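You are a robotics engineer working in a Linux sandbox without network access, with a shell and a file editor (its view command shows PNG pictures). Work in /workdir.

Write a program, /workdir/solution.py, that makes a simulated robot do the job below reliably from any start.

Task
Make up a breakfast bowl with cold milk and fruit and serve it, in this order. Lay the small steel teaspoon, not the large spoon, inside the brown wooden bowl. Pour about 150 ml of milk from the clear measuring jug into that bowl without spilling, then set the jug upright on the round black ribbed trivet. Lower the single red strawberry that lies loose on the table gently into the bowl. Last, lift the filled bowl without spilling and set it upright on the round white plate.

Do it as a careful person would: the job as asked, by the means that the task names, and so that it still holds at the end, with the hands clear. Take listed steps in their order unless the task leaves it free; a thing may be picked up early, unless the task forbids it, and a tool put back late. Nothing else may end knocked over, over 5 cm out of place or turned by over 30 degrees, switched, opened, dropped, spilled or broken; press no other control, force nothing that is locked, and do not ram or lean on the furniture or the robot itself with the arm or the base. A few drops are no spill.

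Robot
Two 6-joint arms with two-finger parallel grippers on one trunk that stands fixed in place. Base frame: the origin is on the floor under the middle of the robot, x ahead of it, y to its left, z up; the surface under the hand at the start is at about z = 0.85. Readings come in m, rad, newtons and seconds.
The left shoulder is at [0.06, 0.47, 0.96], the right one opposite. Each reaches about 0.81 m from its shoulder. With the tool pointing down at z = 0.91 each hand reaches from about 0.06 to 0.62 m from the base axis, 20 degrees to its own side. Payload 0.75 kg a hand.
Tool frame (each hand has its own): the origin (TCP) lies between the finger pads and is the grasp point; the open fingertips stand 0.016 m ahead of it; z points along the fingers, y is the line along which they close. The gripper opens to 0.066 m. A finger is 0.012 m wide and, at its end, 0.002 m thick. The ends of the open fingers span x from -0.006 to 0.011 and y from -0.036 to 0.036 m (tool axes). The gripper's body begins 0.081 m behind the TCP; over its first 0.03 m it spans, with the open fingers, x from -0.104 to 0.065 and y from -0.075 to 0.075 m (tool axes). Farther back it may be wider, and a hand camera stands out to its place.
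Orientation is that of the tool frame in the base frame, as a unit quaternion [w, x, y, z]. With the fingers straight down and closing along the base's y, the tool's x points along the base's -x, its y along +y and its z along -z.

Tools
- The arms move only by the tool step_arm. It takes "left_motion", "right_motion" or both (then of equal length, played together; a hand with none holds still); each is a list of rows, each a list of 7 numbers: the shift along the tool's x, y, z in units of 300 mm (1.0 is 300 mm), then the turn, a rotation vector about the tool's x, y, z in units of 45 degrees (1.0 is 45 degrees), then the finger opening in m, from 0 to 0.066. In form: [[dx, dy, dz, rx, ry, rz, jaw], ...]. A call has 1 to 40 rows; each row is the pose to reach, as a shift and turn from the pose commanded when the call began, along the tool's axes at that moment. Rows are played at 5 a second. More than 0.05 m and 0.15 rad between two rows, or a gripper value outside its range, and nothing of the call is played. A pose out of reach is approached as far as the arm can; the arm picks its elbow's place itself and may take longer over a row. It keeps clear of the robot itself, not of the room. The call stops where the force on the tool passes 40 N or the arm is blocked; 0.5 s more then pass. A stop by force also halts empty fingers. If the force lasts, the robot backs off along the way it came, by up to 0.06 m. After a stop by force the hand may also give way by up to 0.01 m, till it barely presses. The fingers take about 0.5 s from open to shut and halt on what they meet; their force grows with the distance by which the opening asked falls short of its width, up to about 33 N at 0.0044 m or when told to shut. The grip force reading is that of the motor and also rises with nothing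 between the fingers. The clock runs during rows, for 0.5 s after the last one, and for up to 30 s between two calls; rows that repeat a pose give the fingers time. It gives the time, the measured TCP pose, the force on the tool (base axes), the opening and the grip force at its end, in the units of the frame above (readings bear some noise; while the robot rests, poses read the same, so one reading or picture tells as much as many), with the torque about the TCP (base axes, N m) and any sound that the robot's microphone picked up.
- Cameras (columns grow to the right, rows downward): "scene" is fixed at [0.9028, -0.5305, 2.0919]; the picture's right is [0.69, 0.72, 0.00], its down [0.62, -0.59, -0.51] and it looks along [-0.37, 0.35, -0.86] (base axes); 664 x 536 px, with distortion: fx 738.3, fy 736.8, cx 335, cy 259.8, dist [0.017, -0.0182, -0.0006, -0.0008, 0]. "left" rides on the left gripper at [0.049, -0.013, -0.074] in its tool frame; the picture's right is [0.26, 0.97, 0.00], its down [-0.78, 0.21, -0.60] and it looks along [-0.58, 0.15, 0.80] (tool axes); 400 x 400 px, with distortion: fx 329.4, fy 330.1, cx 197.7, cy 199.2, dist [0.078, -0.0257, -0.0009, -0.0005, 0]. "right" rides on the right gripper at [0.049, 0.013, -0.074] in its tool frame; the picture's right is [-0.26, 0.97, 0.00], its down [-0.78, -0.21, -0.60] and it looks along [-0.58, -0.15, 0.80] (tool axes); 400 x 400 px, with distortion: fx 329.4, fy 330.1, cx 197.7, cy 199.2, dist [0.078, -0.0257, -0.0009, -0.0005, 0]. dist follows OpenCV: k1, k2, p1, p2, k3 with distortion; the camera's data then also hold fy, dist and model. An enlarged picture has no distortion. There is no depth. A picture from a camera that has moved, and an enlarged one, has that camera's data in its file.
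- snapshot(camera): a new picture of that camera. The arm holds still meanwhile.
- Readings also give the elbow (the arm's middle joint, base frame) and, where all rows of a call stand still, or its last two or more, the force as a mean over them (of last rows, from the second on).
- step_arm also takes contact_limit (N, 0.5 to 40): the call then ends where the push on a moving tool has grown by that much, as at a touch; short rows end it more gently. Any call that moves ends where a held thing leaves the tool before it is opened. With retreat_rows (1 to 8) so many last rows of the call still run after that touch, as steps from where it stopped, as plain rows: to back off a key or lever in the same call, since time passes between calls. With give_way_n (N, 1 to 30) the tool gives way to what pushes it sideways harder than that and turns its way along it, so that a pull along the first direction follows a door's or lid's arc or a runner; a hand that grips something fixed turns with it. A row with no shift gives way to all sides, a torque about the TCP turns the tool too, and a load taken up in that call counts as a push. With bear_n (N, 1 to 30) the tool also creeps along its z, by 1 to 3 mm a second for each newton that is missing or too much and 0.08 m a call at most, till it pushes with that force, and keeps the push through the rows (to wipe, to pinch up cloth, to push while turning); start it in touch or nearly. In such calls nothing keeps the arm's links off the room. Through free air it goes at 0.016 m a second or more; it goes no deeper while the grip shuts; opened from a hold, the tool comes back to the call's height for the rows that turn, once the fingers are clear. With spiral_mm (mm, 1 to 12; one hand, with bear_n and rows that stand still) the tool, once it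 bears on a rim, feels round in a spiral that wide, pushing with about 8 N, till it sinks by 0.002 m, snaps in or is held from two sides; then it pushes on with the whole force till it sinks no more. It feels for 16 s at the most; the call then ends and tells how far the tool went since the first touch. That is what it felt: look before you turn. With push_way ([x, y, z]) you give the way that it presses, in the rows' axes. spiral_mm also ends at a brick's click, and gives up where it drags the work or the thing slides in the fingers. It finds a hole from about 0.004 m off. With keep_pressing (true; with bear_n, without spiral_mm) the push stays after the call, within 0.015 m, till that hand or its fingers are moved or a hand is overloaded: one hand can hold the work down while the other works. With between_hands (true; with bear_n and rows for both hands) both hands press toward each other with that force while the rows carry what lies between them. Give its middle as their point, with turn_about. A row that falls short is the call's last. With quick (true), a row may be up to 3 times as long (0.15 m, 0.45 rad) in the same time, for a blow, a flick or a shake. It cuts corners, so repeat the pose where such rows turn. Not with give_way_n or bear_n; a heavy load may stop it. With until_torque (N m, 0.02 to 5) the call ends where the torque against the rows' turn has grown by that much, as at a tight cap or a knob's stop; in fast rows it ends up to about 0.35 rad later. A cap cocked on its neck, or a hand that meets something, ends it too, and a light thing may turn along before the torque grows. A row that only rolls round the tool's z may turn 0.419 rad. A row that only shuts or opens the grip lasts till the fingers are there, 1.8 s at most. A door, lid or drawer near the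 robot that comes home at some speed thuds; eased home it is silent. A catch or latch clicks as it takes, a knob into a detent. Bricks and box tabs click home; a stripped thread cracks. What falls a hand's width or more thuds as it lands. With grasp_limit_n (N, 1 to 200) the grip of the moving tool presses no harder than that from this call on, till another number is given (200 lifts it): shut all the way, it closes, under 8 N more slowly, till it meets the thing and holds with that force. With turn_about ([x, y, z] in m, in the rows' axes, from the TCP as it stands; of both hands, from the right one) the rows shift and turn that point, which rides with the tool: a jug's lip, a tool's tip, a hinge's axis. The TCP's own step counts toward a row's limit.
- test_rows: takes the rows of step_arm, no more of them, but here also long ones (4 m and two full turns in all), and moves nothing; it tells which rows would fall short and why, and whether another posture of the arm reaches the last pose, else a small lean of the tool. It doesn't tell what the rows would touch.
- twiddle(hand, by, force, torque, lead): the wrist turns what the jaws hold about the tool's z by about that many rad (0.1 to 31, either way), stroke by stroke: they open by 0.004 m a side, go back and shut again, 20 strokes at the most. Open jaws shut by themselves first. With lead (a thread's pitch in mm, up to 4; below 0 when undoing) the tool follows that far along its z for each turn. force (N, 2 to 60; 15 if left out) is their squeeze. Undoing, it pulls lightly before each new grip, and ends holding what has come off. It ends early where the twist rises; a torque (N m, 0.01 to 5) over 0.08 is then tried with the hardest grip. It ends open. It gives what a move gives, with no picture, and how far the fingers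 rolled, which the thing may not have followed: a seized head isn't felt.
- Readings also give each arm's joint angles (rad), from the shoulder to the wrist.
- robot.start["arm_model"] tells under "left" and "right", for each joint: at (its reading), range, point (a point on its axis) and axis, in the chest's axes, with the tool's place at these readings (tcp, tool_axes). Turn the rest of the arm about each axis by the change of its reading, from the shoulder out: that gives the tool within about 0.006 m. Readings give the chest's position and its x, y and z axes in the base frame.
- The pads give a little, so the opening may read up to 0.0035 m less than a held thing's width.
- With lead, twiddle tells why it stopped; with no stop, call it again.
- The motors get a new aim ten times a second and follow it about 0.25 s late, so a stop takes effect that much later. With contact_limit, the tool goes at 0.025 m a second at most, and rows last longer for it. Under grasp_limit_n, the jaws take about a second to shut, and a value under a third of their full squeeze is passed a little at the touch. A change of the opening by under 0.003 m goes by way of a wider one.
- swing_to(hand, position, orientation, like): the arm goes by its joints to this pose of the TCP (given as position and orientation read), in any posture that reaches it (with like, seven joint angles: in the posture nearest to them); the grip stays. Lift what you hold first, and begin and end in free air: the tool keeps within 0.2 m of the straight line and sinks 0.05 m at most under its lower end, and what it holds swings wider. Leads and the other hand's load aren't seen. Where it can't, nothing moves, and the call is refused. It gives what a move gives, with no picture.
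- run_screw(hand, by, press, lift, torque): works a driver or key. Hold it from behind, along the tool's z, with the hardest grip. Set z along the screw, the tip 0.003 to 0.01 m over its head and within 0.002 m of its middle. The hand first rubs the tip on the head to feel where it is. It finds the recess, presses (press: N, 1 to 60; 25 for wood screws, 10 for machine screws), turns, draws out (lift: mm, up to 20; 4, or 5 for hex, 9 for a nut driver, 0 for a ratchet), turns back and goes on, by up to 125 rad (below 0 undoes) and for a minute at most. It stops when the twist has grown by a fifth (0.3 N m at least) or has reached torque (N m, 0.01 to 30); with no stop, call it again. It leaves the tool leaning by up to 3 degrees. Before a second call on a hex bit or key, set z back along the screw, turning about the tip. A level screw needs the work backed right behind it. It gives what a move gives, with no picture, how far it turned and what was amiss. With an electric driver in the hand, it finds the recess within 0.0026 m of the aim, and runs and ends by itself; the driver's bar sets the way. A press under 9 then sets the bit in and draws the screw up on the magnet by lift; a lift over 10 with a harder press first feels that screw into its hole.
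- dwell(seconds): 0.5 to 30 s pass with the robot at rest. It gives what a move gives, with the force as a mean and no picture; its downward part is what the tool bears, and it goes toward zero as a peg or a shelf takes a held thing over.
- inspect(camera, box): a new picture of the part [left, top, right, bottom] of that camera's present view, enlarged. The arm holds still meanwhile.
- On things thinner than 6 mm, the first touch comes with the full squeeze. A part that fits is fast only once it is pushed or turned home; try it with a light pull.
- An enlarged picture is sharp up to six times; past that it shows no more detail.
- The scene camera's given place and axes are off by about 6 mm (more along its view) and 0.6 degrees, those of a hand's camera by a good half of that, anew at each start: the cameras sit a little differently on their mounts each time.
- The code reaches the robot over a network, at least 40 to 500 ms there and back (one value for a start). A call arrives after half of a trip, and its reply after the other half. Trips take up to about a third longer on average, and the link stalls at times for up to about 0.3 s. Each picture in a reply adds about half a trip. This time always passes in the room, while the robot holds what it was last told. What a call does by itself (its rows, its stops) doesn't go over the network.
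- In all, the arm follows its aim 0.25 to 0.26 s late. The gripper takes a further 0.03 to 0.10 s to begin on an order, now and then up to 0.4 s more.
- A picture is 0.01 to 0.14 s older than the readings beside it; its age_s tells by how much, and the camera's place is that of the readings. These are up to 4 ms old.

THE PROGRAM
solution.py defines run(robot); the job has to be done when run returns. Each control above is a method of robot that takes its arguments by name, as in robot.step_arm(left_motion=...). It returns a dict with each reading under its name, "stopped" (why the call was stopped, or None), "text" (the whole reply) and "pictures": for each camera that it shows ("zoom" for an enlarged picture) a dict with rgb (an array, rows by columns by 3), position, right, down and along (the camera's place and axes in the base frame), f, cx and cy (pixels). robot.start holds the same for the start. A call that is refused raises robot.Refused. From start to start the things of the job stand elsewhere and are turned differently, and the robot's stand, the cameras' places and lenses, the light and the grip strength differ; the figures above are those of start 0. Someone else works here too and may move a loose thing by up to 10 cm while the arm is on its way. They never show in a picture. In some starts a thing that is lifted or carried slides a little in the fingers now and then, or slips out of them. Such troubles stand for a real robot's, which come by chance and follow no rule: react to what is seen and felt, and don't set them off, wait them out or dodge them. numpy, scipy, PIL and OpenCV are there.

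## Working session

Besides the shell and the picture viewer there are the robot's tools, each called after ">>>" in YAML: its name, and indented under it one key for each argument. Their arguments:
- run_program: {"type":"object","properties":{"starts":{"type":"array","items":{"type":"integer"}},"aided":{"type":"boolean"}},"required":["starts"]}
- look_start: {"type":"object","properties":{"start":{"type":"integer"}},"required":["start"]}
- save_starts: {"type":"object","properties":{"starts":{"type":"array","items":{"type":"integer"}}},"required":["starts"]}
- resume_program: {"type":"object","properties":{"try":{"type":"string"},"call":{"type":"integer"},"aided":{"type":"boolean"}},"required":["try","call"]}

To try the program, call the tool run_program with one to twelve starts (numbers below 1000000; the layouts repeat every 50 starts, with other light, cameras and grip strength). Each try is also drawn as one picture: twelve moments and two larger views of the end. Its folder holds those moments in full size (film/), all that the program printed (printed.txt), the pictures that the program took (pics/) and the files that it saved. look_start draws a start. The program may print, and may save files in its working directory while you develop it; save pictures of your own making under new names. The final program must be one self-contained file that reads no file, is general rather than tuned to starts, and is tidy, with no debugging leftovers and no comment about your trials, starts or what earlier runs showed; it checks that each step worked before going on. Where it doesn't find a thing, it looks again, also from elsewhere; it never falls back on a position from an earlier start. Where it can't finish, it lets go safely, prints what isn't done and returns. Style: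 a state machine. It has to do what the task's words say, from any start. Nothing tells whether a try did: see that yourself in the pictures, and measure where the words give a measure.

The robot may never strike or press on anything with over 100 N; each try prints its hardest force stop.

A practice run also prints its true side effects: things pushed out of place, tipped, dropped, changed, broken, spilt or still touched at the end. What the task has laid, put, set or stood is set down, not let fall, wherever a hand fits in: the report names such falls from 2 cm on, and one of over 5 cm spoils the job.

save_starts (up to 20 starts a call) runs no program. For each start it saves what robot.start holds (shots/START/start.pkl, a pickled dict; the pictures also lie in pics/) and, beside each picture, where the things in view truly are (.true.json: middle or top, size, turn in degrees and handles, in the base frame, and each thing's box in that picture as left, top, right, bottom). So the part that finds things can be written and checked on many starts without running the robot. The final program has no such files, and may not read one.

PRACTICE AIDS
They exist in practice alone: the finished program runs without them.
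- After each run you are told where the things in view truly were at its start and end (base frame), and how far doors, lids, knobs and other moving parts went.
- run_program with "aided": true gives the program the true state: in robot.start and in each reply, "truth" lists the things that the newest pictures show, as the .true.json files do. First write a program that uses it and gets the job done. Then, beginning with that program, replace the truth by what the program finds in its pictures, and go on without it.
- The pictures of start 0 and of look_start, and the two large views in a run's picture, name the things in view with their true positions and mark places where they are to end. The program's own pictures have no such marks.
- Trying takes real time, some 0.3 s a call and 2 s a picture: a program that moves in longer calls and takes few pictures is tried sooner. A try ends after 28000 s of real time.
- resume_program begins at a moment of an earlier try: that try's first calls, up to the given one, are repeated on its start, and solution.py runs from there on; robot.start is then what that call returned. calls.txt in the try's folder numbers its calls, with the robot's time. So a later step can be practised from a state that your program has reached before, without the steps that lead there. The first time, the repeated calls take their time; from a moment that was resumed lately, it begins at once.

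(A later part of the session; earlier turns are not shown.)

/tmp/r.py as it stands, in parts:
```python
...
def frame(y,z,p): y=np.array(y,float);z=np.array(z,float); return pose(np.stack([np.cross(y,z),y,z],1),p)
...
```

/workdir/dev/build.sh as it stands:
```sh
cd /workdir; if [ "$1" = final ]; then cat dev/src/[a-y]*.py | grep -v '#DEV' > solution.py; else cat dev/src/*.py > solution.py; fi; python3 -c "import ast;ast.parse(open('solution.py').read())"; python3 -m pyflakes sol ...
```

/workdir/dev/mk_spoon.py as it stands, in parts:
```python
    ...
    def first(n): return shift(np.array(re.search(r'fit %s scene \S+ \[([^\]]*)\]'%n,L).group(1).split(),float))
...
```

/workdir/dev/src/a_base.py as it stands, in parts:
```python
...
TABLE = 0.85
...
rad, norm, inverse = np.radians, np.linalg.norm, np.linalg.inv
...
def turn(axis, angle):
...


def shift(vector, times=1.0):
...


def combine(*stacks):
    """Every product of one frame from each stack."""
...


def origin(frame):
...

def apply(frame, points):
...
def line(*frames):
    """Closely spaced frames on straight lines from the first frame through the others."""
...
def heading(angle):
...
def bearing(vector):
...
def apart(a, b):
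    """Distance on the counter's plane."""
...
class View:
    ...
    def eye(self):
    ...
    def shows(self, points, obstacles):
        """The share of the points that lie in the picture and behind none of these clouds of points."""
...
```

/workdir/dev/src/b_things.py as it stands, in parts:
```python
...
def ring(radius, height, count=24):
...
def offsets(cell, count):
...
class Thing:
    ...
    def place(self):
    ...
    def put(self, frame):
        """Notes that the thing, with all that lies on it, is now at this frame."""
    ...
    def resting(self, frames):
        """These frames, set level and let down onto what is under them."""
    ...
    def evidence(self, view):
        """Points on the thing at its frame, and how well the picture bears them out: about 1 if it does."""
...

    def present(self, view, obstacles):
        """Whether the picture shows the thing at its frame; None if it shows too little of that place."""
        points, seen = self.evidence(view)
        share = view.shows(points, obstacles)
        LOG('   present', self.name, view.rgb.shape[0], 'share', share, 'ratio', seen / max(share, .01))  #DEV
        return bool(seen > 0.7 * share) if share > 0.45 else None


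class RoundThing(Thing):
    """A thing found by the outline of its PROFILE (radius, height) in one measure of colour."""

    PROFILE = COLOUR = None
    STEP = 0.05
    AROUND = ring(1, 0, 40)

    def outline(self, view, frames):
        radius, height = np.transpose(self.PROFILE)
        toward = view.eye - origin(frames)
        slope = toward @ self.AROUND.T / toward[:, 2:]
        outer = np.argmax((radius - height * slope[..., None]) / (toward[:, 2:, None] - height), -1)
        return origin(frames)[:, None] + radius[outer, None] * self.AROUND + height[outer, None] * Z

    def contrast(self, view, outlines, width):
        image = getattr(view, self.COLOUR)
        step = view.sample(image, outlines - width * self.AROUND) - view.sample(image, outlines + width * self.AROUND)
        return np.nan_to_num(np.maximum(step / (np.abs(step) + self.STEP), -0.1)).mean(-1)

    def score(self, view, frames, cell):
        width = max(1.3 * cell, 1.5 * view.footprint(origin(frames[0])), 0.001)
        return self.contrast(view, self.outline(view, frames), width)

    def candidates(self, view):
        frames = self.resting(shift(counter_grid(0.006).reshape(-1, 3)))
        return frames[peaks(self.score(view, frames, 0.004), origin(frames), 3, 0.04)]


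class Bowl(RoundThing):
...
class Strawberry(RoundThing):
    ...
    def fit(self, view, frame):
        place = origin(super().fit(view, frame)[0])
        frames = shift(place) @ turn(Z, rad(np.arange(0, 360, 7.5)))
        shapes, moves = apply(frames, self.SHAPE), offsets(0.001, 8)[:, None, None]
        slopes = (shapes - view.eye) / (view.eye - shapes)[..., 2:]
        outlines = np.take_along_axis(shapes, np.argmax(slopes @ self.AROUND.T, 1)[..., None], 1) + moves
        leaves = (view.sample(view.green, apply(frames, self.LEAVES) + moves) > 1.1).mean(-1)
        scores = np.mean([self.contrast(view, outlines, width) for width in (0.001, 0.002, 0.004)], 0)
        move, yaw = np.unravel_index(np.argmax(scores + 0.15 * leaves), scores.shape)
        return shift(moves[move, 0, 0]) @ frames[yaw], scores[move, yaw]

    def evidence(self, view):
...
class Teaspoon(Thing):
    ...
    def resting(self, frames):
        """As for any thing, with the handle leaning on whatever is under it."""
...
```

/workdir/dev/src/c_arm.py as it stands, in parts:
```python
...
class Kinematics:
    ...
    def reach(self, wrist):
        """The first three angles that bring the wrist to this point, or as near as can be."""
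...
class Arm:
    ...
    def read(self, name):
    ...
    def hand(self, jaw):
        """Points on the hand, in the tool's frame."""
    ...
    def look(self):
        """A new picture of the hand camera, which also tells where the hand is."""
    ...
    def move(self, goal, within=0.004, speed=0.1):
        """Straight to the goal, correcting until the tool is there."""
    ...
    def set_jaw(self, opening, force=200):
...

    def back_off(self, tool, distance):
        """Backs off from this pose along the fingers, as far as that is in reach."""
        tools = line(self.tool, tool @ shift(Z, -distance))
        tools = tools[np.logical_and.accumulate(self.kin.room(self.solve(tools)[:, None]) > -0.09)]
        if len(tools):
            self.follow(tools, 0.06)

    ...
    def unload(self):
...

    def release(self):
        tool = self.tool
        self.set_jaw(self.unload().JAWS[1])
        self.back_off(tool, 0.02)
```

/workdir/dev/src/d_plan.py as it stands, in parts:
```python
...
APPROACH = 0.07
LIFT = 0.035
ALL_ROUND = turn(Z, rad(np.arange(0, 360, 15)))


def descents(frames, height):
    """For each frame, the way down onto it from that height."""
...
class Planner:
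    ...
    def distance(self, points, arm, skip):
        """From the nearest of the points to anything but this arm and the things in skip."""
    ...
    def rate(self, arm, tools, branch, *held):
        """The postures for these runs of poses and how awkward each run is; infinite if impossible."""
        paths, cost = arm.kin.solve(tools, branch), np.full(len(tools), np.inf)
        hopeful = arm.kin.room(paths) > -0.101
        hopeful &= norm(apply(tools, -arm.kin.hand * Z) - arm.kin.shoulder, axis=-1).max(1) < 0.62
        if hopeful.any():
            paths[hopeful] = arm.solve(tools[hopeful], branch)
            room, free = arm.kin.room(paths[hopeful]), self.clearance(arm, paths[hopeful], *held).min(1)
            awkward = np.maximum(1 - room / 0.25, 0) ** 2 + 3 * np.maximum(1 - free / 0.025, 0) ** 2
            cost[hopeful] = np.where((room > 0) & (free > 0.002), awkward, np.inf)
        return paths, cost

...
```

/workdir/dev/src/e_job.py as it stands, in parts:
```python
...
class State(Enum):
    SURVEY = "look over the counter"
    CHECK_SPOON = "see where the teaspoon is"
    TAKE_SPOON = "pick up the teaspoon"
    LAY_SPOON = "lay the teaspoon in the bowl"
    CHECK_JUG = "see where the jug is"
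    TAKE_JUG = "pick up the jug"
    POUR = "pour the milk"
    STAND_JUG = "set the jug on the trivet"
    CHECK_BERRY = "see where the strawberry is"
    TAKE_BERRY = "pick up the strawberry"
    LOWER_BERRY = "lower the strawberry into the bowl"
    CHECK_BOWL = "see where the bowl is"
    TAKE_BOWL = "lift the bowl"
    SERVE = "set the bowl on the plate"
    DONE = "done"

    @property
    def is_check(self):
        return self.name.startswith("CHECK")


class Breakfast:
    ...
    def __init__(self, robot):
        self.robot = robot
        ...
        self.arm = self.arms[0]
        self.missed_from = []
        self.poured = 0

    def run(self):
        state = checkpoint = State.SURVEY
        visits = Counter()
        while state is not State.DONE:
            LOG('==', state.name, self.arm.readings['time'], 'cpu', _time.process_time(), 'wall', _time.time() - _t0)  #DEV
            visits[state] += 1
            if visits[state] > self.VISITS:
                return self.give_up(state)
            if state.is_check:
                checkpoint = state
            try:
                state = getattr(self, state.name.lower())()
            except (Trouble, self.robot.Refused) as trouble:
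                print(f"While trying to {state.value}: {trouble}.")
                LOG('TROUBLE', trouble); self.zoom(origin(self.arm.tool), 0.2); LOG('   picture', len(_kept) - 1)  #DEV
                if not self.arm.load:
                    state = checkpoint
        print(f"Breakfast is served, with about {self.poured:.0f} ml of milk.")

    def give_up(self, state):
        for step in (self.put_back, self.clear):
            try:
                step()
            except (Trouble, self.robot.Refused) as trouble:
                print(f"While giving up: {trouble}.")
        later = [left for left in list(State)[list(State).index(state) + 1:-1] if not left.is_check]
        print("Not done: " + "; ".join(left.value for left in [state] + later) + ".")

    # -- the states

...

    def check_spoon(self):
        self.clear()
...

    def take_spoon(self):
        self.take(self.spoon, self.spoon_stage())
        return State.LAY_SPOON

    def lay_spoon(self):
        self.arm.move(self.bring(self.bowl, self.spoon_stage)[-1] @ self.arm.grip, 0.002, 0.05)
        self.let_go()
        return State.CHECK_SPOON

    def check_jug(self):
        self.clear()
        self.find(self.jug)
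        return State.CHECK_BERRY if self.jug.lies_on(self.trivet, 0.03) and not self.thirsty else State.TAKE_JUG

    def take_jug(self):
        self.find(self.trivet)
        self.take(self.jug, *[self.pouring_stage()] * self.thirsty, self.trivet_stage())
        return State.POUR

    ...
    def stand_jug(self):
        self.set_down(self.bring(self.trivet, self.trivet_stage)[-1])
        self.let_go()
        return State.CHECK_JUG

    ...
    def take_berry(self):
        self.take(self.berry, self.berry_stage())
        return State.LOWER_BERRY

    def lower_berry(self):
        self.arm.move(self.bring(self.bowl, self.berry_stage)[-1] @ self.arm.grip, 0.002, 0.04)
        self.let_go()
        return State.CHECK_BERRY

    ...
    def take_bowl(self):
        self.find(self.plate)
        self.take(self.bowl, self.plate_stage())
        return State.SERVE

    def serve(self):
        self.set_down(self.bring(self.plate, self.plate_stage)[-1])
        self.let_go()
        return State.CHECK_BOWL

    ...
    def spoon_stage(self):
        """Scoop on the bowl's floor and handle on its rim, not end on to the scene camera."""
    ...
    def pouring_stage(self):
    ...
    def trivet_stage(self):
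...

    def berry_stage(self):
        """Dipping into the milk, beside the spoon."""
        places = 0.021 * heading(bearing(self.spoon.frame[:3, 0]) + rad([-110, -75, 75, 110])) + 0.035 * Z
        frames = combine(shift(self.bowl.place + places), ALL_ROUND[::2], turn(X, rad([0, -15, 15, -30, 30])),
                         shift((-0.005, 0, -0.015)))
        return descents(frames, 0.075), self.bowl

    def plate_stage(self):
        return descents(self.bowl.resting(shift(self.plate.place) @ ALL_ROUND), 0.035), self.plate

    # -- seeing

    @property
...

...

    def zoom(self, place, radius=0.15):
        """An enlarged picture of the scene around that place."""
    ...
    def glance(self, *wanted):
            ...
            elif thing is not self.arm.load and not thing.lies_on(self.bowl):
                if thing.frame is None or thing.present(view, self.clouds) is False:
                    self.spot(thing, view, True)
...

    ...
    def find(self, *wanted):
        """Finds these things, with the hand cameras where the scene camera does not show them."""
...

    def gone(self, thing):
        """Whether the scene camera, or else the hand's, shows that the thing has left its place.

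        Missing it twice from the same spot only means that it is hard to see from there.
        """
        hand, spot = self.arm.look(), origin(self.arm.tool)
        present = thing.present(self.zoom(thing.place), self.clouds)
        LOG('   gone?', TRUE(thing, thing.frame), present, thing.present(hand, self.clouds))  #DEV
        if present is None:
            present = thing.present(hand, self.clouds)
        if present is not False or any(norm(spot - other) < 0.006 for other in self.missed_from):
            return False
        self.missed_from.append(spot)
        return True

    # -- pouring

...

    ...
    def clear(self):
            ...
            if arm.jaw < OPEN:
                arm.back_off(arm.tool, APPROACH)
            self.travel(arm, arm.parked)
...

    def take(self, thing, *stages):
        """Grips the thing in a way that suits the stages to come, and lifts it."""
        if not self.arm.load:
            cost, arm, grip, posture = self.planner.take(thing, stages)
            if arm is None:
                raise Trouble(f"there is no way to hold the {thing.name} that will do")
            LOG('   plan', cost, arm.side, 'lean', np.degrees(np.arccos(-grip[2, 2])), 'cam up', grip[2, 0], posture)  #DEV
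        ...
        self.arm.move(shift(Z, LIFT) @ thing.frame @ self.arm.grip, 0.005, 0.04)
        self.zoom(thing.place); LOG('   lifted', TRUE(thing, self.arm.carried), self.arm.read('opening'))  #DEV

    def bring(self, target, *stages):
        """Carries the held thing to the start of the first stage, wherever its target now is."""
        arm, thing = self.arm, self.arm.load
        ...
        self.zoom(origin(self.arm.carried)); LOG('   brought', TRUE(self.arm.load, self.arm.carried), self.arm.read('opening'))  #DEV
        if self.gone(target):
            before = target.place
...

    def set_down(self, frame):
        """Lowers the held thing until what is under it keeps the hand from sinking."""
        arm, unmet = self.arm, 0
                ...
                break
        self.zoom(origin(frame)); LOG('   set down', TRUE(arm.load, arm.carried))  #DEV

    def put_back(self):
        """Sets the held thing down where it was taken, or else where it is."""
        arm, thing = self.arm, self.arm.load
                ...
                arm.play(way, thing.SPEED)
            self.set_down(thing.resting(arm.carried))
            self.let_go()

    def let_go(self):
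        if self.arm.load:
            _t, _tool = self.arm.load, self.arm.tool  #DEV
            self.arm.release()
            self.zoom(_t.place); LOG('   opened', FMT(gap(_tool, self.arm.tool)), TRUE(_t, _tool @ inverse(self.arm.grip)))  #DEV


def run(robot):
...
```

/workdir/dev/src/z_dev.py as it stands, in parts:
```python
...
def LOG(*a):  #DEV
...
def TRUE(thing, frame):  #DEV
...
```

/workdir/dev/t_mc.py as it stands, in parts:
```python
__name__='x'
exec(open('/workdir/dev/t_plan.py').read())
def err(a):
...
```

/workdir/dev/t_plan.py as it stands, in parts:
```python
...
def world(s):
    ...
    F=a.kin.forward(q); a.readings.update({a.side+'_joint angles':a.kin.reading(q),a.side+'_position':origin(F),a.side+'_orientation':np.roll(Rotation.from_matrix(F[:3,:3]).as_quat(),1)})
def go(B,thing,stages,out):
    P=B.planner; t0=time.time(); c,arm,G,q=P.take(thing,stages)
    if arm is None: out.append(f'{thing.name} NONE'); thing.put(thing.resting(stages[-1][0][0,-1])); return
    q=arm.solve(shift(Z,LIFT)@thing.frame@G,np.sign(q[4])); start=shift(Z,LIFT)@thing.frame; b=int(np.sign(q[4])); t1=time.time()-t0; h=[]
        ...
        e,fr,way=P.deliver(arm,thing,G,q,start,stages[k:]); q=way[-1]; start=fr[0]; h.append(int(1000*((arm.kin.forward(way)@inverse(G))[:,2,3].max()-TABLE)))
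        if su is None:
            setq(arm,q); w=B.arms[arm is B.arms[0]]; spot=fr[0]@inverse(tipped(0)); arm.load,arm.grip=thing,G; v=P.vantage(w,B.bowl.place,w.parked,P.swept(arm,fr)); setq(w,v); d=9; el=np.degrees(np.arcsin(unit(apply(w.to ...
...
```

View /tmp/m.png

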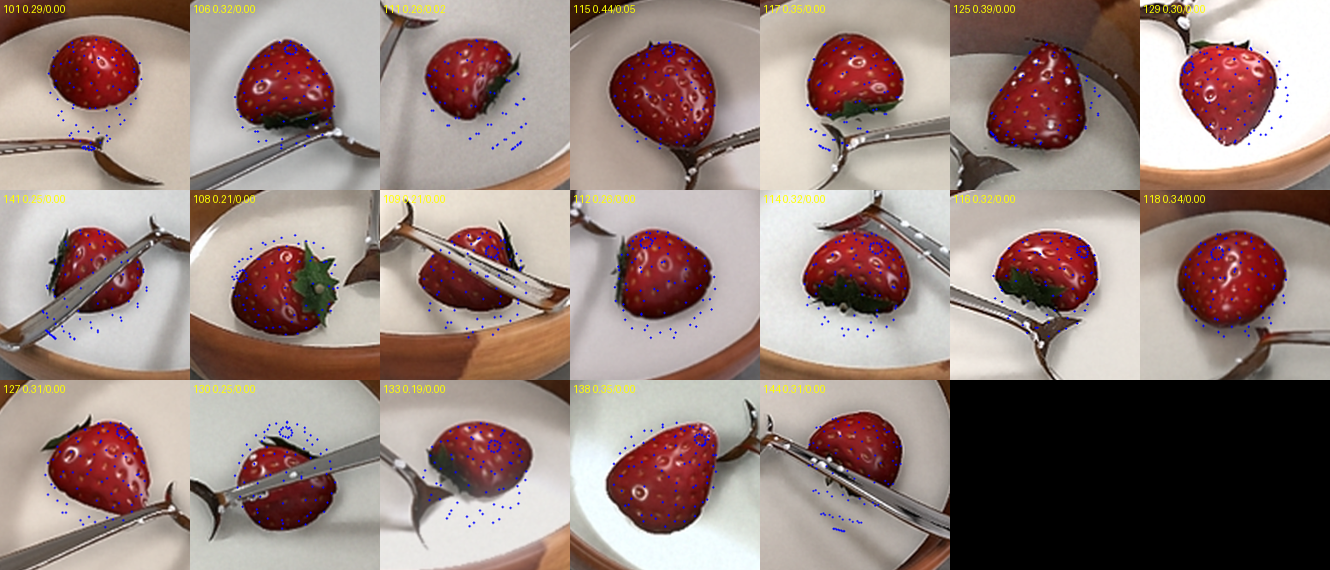

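```bash
cd /workdir; python3 - <<'E'
def edit(p,*pairs):
    s=open(p).read()
    for a,b in pairs:
        assert s.count(a)==1,(p,a,s.count(a)); s=s.replace(a,b)
    open(p,'w').write(s)
def between(p,a,b):
    s=open(p).read(); i=s.index(a); return s[i:s.index(b,i)]
open('dev/ed.py','w').write('''def edit(p,*pairs):
    p='/workdir/dev/src/'+p; s=open(p).read()
    for a,b in pairs:
        if isinstance(a,tuple): i=s.index(a[0]); a=s[i:s.index(a[1],i) if a[1] else None]
        assert s.count(a)==1,(p,a,s.count(a)); s=s.replace(a,b)
    open(p,'w').write(s)
''')
exec(open('dev/ed.py').read())
edit('b_things.py',
(("    def present(self, view, obstacles):","class RoundThing"),'''    def missing(self, views, obstacles):
        """Whether these pictures show enough of the thing's place, and too little of the thing there."""
        balance = 0
        for view in views:
            points, seen = self.evidence(view)
            share = view.shows(points, obstacles)
            LOG('   present', self.name, view.rgb.shape[0], 'share', share, 'ratio', seen / max(share, .01))  #DEV
            if share > 0.45:
                balance += seen - 0.7 * share
        return balance < 0


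'''),
('''        return shift(moves[move, 0, 0]) @ frames[yaw], scores[move, yaw]
''','''        bowls = [base for base in self.bases if isinstance(base, Bowl) and base.frame is not None]
        above_milk = 0.55 if any(apart(place, bowl.place) < 0.05 for bowl in bowls) else 1
        return shift(moves[move, 0, 0]) @ frames[yaw], scores[move, yaw] / above_milk
'''))
edit('c_arm.py',
(("    def back_off(","        tools = tools[np.logical"),'''    def back_off(self, goal):
        """Straight toward the goal, as far as that is in reach."""
        tools = line(self.tool, goal)
'''),
(("    def release(self):",None),'''    def release(self, rise):
        """Opens the fingers and takes them off the thing: up by so much, or else a little way back."""
        goal = shift(Z, rise) @ self.tool if rise else self.tool @ shift(Z, -0.02)
        self.set_jaw(self.unload().JAWS[1])
        self.back_off(goal)
'''))
edit('e_job.py',
("thing.present(view, self.clouds) is False","thing.missing([view], self.clouds)"),
(("    def gone(","    # -- pouring"),'''    def gone(self, thing):
        """Whether the hand's and the scene camera show that the thing has left its place.

        Missing it twice from the same spot only means that it is hard to see from there.
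        """
        views = [self.arm.look(), self.zoom(thing.place)]
        spot = origin(self.arm.tool)
        LOG('   gone?', TRUE(thing, thing.frame))  #DEV
        if thing.missing(views, self.clouds) and all(norm(spot - other) > 0.006 for other in self.missed_from):
            self.missed_from.append(spot)
            return True
        return False

'''),
("arm.back_off(arm.tool, APPROACH)","arm.back_off(arm.tool @ shift(Z, -APPROACH))"),
('''        self.arm.move(self.bring(self.bowl, self.spoon_stage)[-1] @ self.arm.grip, 0.002, 0.05)
        self.let_go()
''','''        self.lay_in_bowl(self.spoon_stage)
'''),
('''        self.arm.move(self.bring(self.bowl, self.berry_stage)[-1] @ self.arm.grip, 0.002, 0.04)
        self.let_go()
''','''        self.lay_in_bowl(self.berry_stage)
'''),
('''    def set_down(self, frame):''','''    def lay_in_bowl(self, stage):
        goal = self.bring(self.bowl, stage)[-1] @ self.arm.grip
        self.arm.move(shift(Z, 0.014) @ goal, 0.007, 0.05)
        self.arm.move(goal, 0.0035, 0.03)
        self.let_go(rise=0.05)

    def set_down(self, frame):'''),
("def let_go(self):","def let_go(self, rise=0.0):"),("self.arm.release()","self.arm.release(rise)"),
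(("    def berry_stage(","    def plate_stage"),'''    def berry_stage(self):
        """Dipping into the milk, beside the spoon or just over its scoop."""
        places = [(-0.006, side * 0.02, 0.035) for side in (1, -1)] + [(0.01, side * 0.018, 0.037) for side in (1, -1)]
        frames = combine(shift(self.bowl.place), turn(Z, bearing(self.spoon.frame[:3, 0])),
                         shift(places + [(0.008, 0, 0.04)]), ALL_ROUND[::2], turn(X, rad([0, -15, 15, -30, 30])),
                         shift((-0.005, 0, -0.015)))
        return descents(frames, 0.072), self.bowl

'''))
E
cat > dev/t_mc2.py <<'E'
exec(open('/workdir/dev/t_mc.py').read())
def setup2(s,i,k=0):
    global rng
    rng=np.random.default_rng(s*100+i+10*k); B=world(s); note=''
    for a in B.arms: err(a)
    if i<6:
        t=B.things[i]; F0=t.frame; H=t.HULL if t.HULL is not None else ring(*t.PROFILE[0])
        for _ in range(200):
            F=shift(heading(rng.uniform(0,6.28)),rng.uniform(.05,.1))@F0
            if apply(F,H)[:,0].min()>.2 and B.planner.distance(apply(F,H)*(1,1,0)+TABLE*Z,a,[t])>.015: t.frame=F; note=f'{t.name} {origin(F)[:2]} {(origin(F)-origin(F0))[:2]}'; break
    return B,note
if sys.argv[0].endswith('t_mc2.py'):
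 for i in eval(sys.argv[2]):
  for s in eval(sys.argv[1]):
    B,note=setup2(s,i); out=[]; w=sys.argv[3] if len(sys.argv)>3 else ['w','j','sjbw','sj','b','s'][i]
    if 's' in w or 'b' in w: go(B,B.spoon,[B.spoon_stage()],out)
    else: B.spoon.put(B.spoon.resting(B.bowl.frame))
    if 'j' in w: go(B,B.jug,[B.pouring_stage(),B.trivet_stage()],out)
    else: B.jug.put(B.jug.resting(B.trivet.frame@turn(Z,1.5)))
    if 'b' in w: go(B,B.berry,[B.berry_stage()],out)
    else: B.berry.put(B.berry.resting(B.bowl.frame))
    if 'w' in w: go(B,B.bowl,[B.plate_stage()],out)
    print(s,i,note,' | '.join(out),flush=True)
E
export OMP_NUM_THREADS=1; (timeout 570 python3 dev/t_mc2.py "range(50)" "[2,5,4]" > /tmp/mc_a.txt & timeout 570 python3 dev/t_mc2.py "range(50)" "[3,0,1]" > /tmp/mc_b.txt; wait); wc -l /tmp/mc_?.txt; grep -h NONE /tmp/mc_?.txt | sed -e 's/h\[[^]]*\]//g' | cut -c1-170
```

```text
  150 /tmp/mc_a.txt
  127 /tmp/mc_b.txt
  277 total
2 2 wooden bowl [ 0.385 -0.039] [-0.061  0.005] teaspoon NONE | jug l1 c0.5 lean42  1s | str r1 c0.8 lean0  2s | woo r1 c0.3 lean13  2s
25 2 wooden bowl [0.541 0.087] [-0.016  0.06 ] tea l1 c0.4 lean0  0s | jug l1 c1.9 lean76  9s | strawberry NONE | wooden bowl NONE
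1 5 teaspoon [0.364 0.088] [0.072 0.049] teaspoon NONE
31 5 teaspoon [ 0.379 -0.194] [ 0.036 -0.051] teaspoon NONE
49 4 strawberry [ 0.335 -0.022] [0.038 0.039] tea r1 c0.1 lean0  0s | strawberry NONE
14 3 jug [0.436 0.14 ] [ 0.043 -0.051] tea l1 c1.0 lean15  0s | jug NONE
41 0 plate [ 0.508 -0.29 ] [-0.038 -0.075] wooden bowl NONE
```

```bash
cd /workdir; cat > /tmp/t.py <<'E'
exec(open('/workdir/dev/t_mc2.py').read())
def why(B,thing,stages,g=None):
    P=B.planner; g=thing.GRIPS if g is None else g; F=thing.frame; T=np.stack([F@g@shift(Z,-APPROACH),F@g,shift(Z,LIFT)@F@g],1)
    for a in B.arms:
        for b in (1,-1):
            rows=[np.isfinite(P.rate(a,T,b,thing)[1])*1]+[[np.isfinite(P.rate(a,st@x,b,thing,x,su)[1]).sum() for x in g] for st,su in stages]
            if np.any(rows): print('  ',a.side,b,[''.join(str(min(x,9)) for x in r) for r in rows])
    for t in B.things:
        if t is not thing:
            d=P.distance(apply(F@g,a.hand(thing.JAWS[0])),a,[x for x in B.things if x is not t])
            if d.min()<.01: print('    ',t.name,(d*1000).astype(int))
for s,i in ((2,2),(1,5),(31,5)):
    B,n=setup2(s,i); print(n); why(B,B.spoon,[B.spoon_stage()])
B,n=setup2(49,4); print(n); B.spoon.put(B.spoon.resting(B.bowl.frame)); B.jug.put(B.jug.resting(B.trivet.frame)); why(B,B.berry,[B.berry_stage()])
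B,n=setup2(14,3); print(n); B.spoon.put(B.spoon.resting(B.bowl.frame)); why(B,B.jug,[B.pouring_stage(),B.trivet_stage()])
E
python3 /tmp/t.py; cat /tmp/mc_?.txt | grep -o "str [rl]-*1 c[0-9.]*" | sed 's/.*c//' | sort -n | awk '{a[NR]=$1}END{print a[int(NR/2)],a[int(NR*.9)],a[NR]}'
```

```text
wooden bowl [ 0.385 -0.039] [-0.061  0.005]
   left 1 ['00000000000000', '99676599998000']
   left -1 ['00000000000000', '98443499998000']
   right 1 ['00000000000000', '99999999997000']
   right -1 ['00000000000000', '99999999997000']
     plate [ 49   0  66  28  93  67 121 104 144 137 147 142 146 145]
     wooden bowl [-5 -3 -3 -5 -2 -2 -2 -2 -4 -2 -3 -5  0 -3]
teaspoon [0.364 0.088] [0.072 0.049]
   left 1 ['00001100000000', '00000000996000']
   left -1 ['00000000000000', '00000000996000']
   right 1 ['00000000000000', '99060066994000']
   right -1 ['00000000000000', '99040055994000']
     wooden bowl [-4 -4  1 -1  8  3 20 16 33 29 43 38 48 44]
     jug [ 24  27  13  23   6   3 -10  -4  -9 -11  -6  -9 -10 -10]
teaspoon [ 0.379 -0.194] [ 0.036 -0.051]
   left 1 ['00000000000000', '99678899999000']
   left -1 ['00000000000000', '88335699999000']
   right 1 ['00000000000000', '99999999996000']
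   right -1 ['00000000000000', '99999999996000']
     plate [87 89 84 90 79 86 71 78 56 59 26 36 -3 17]
     strawberry [-2 -3 -2 -2 -2 -1 -3  0 -3 -2 -3 -3 -2 -3]
strawberry [ 0.335 -0.022] [0.038 0.039]
   left 1 ['0000000000', '9999339999']
   left -1 ['0000000000', '9995338999']
   right 1 ['0000000000', '9999999999']
   right -1 ['0000000000', '9999999999']
     wooden bowl [-5 -5 -4 -5 -4 -5 -5 -4 -5 -4]
     teaspoon [-4 -3 -2 -2  0 -4  1 -3 -2 -1]
jug [0.436 0.14 ] [ 0.043 -0.051]
   left 1 ['0000000000000000', '0001111322233333', '7677887777779988']
   left -1 ['0000000000000000', '0000111122223335', '6777887777779988']
   right 1 ['0000110011001000', '2112312412332333', '0000000000000000']
   right -1 ['0000110011001000', '0110112122324235', '0000000000000000']
     trivet [133 132  75  98 132 132  57  88 133 133  27  70 133 134  -3  54]
     wooden bowl [28 22 25 26 35 13 29 28 20  2 33 32  2 -3 36 34]
1.1 2.3 3.7
```

```bash
cd /workdir; python3 - <<'E'
exec(open('dev/ed.py').read())
edit('d_plan.py',
("LIFT = 0.035\n","LIFT = 0.035\nTIGHT = 10  # The cost of a way that may brush something.\n"),
("np.where((room > 0) & (free > 0.002), awkward, np.inf)","np.where((room > 0) & (free > -0.005), awkward + TIGHT * (free < 0.002), np.inf)"))
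edit('e_job.py',
('''    CHECK_SPOON = "see''','''    FETCH_BOWL = "pick up the bowl to move it within easy reach"
    PARK_BOWL = "set the bowl down within easy reach"
    CHECK_SPOON = "see'''),
(("    def run(self):","    # -- the states"),'''    def run(self):
        state = State.SURVEY
        while state is not State.DONE:
            LOG('==', state.name, self.arm.readings['time'], 'cpu', _time.process_time(), 'wall', _time.time() - _t0)  #DEV
            self.visits[state] += 1
            if state.is_check:
                self.checkpoint = state
            if self.visits[state] > self.VISITS:
                return self.give_up(state)
            try:
                state = getattr(self, state.name.lower())()
            except (Trouble, self.robot.Refused) as trouble:
                print(f"While trying to {state.value}: {trouble}.")
                LOG('TROUBLE', trouble); self.zoom(origin(self.arm.tool), 0.2); LOG('   picture', len(_kept) - 1)  #DEV
                if not self.arm.load:
                    state = self.checkpoint
        print(f"Breakfast is served, with about {self.poured:.0f} ml of milk.")

    def give_up(self, state):
        for step in (self.put_back, self.clear):
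            try:
                step()
            except (Trouble, self.robot.Refused) as trouble:
                print(f"While giving up: {trouble}.")
        states = list(State)
        left = states[max(states.index(state), states.index(self.checkpoint)):-1]
        print("Not done: " + "; ".join(step.value for step in left if not step.is_check) + ".")

'''),
("        self.missed_from = []\n","        self.checkpoint = State.SURVEY\n        self.visits = Counter()\n        self.missed_from = []\n"),
('''    def check_spoon(self):''','''    def fetch_bowl(self):
        return State.PARK_BOWL if self.take(self.bowl, self.spare_stage()) else self.checkpoint

    def park_bowl(self):
        self.set_down(self.bring(None, self.spare_stage)[-1])
        return self.checkpoint

    def check_spoon(self):'''),
('''        self.take(self.spoon, self.spoon_stage())
        return State.LAY_SPOON''','''        return State.LAY_SPOON if self.take(self.spoon, self.spoon_stage()) else State.FETCH_BOWL'''),
("        self.find(self.jug)\n","        self.find(self.bowl, self.jug)\n"),
('''        self.take(self.jug, *[self.pouring_stage()] * self.thirsty, self.trivet_stage())
        return State.POUR''','''        stages = [self.pouring_stage()] * self.thirsty + [self.trivet_stage()]
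        return State.POUR if self.take(self.jug, *stages) else State.FETCH_BOWL'''),
('''        self.take(self.berry, self.berry_stage())
        return State.LOWER_BERRY''','''        return State.LOWER_BERRY if self.take(self.berry, self.berry_stage()) else State.FETCH_BOWL'''),
('''        self.take(self.bowl, self.plate_stage())
        return State.SERVE''','''        return State.SERVE if self.take(self.bowl, self.plate_stage()) else State.FETCH_BOWL'''),
('''self.trivet_stage)[-1])
        self.let_go()
''','''self.trivet_stage)[-1])
'''),
('''self.plate_stage)[-1])
        self.let_go()
''','''self.plate_stage)[-1])
'''),
('''            self.set_down(thing.resting(arm.carried))
            self.let_go()
''','''            self.set_down(thing.resting(arm.carried))
'''),
("keeps the hand from sinking.","keeps the hand from sinking, and lets go."),
("TRUE(arm.load, arm.carried))  #DEV\n\n    def put_back","TRUE(arm.load, arm.carried))  #DEV\n        self.let_go()\n\n    def put_back"),
('''    # -- seeing
''','''    def spare_place(self):
        """Where the bowl would have the most room about it, near the middle of both arms' reach."""
        middle = np.array([0.45, 0, TABLE])
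        places = middle + offsets(0.015, 6)
        free = self.planner.distance(apply(shift(places), Bowl.HULL), self.arm, [self.bowl, *self.bowl.contents])
        return places[np.argmin(apart(places, middle) - 1.5 * np.minimum(free, 0.08) - 5 * np.minimum(free, 0.03))]

    def spare_stage(self):
        return descents(shift(self.spare_place()) @ ALL_ROUND, 0.035), None

    # -- seeing
'''),
('''        """Grips the thing in a way that suits the stages to come, and lifts it."""''','''        """Grips the thing to suit the stages to come and lifts it; False if the bowl should be moved first."""'''),
('''            if arm is None:
''','''            LOG('   cost', cost)  #DEV
            if cost > TIGHT and self.visits[State.FETCH_BOWL] < 2 and apart(self.spare_place(), self.bowl.place) > 0.03:
                return False
            if arm is None:
'''),
("self.arm.read('opening'))  #DEV\n\n    def bring","self.arm.read('opening'))  #DEV\n        return True\n\n    def bring"),
("        if self.gone(target):","        if target and self.gone(target):"),
)
s=open('dev/t_plan.py').read()
s=s.replace("    if arm is None: out","""    if c>TIGHT and not nest and apart(B.spare_place(),B.bowl.place)>.03:
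        p=B.bowl.place; out.append(f'FETCH c{c:.0f} {B.spare_place()[:2]}'); go(B,B.bowl,[B.spare_stage()],out,1)
        return go(B,thing,{B.spoon:[B.spoon_stage()],B.jug:[B.pouring_stage(),B.trivet_stage()],B.berry:[B.berry_stage()],B.bowl:[B.plate_stage()]}[thing],out,1)
    if arm is None: out""").replace("def go(B,thing,stages,out):","def go(B,thing,stages,out,nest=0):").replace("if su is None:","if su is None and thing is B.jug:")
open('dev/t_plan.py','w').write(s)
E
for a in "[2,25] [2]" "[1,31] [5]" "[49] [4]" "[14] [3]" "[41] [0]"; do python3 dev/t_mc2.py $a; done | sed -e 's/h\[[^]]*\]//g'; cat > /tmp/t.py <<'E'
exec(open('/workdir/dev/t_mc2.py').read())
B=world(19); B.bowl.frame=shift((.61,-.08,.85)); B.spoon.frame=B.spoon.resting(B.bowl.frame); o=[]; go(B,B.jug,[B.pouring_stage(),B.trivet_stage()],o); print(o)
E
python3 /tmp/t.py
```

```text
2 2 wooden bowl [ 0.385 -0.039] [-0.061  0.005] FETCH c16 [0.45 0.  ] | woo l1 c0.1 lean13  4s | tea r1 c0.5 lean15  1s | jug l1 c1.0 lean42  1s | str r-1 c1.0 lean35  1s | woo r1 c0.3 lean13  2s
25 2 wooden bowl [0.541 0.087] [-0.016  0.06 ] tea l1 c0.4 lean0  0s | jug l1 c1.9 lean76  12s | FETCH c17 [0.45 0.  ] | woo l1 c0.1 lean13  1s | str r1 c1.2 lean18  1s | woo r1 c0.3 lean13  2s
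1 5 teaspoon [0.364 0.088] [0.072 0.049] FETCH cinf [ 0.45 -0.06] | woo l1 c0.1 lean13  2s | teaspoon NONE
31 5 teaspoon [ 0.379 -0.194] [ 0.036 -0.051] FETCH c14 [0.45 0.  ] | woo l1 c0.0 lean13  3s | tea r1 c14.4 lean0  2s
49 4 strawberry [ 0.335 -0.022] [0.038 0.039] tea r1 c0.1 lean0  0s | FETCH c17 [0.495 0.015] | woo l1 c0.0 lean13  3s | str r1 c1.1 lean35  1s
14 3 jug [0.436 0.14 ] [ 0.043 -0.051] tea l1 c1.0 lean15  1s | FETCH cinf [ 0.48 -0.06] | woo r1 c0.1 lean13  1s | jug NONE
41 0 plate [ 0.508 -0.29 ] [-0.038 -0.075] FETCH cinf [0.45 0.  ] | woo l1 c0.2 lean22  1s | woo r1 c0.3 lean13  1s
['FETCH cinf [0.45 0.  ]', 'woo r1 c0.2 lean22 h[35] 1s', 'jug l-1 c1.2 lean76 h[40, w128 el47 sh0.7, 54] 2s']
```

```bash
cd /workdir; python3 - <<'E'
exec(open('dev/ed.py').read())
edit('e_job.py',("            LOG('   cost', cost)  #DEV\n","            if thing is (self.jug, self.berry)[int(self.overview.eye[0] * 1e4) % 2] and self.bowl.place[0] > .53 and not self.visits[State.FETCH_BOWL]: cost += 20  #DEV FORCE\n"))
E
sh dev/build.sh
```

```text
1671 solution.py
```

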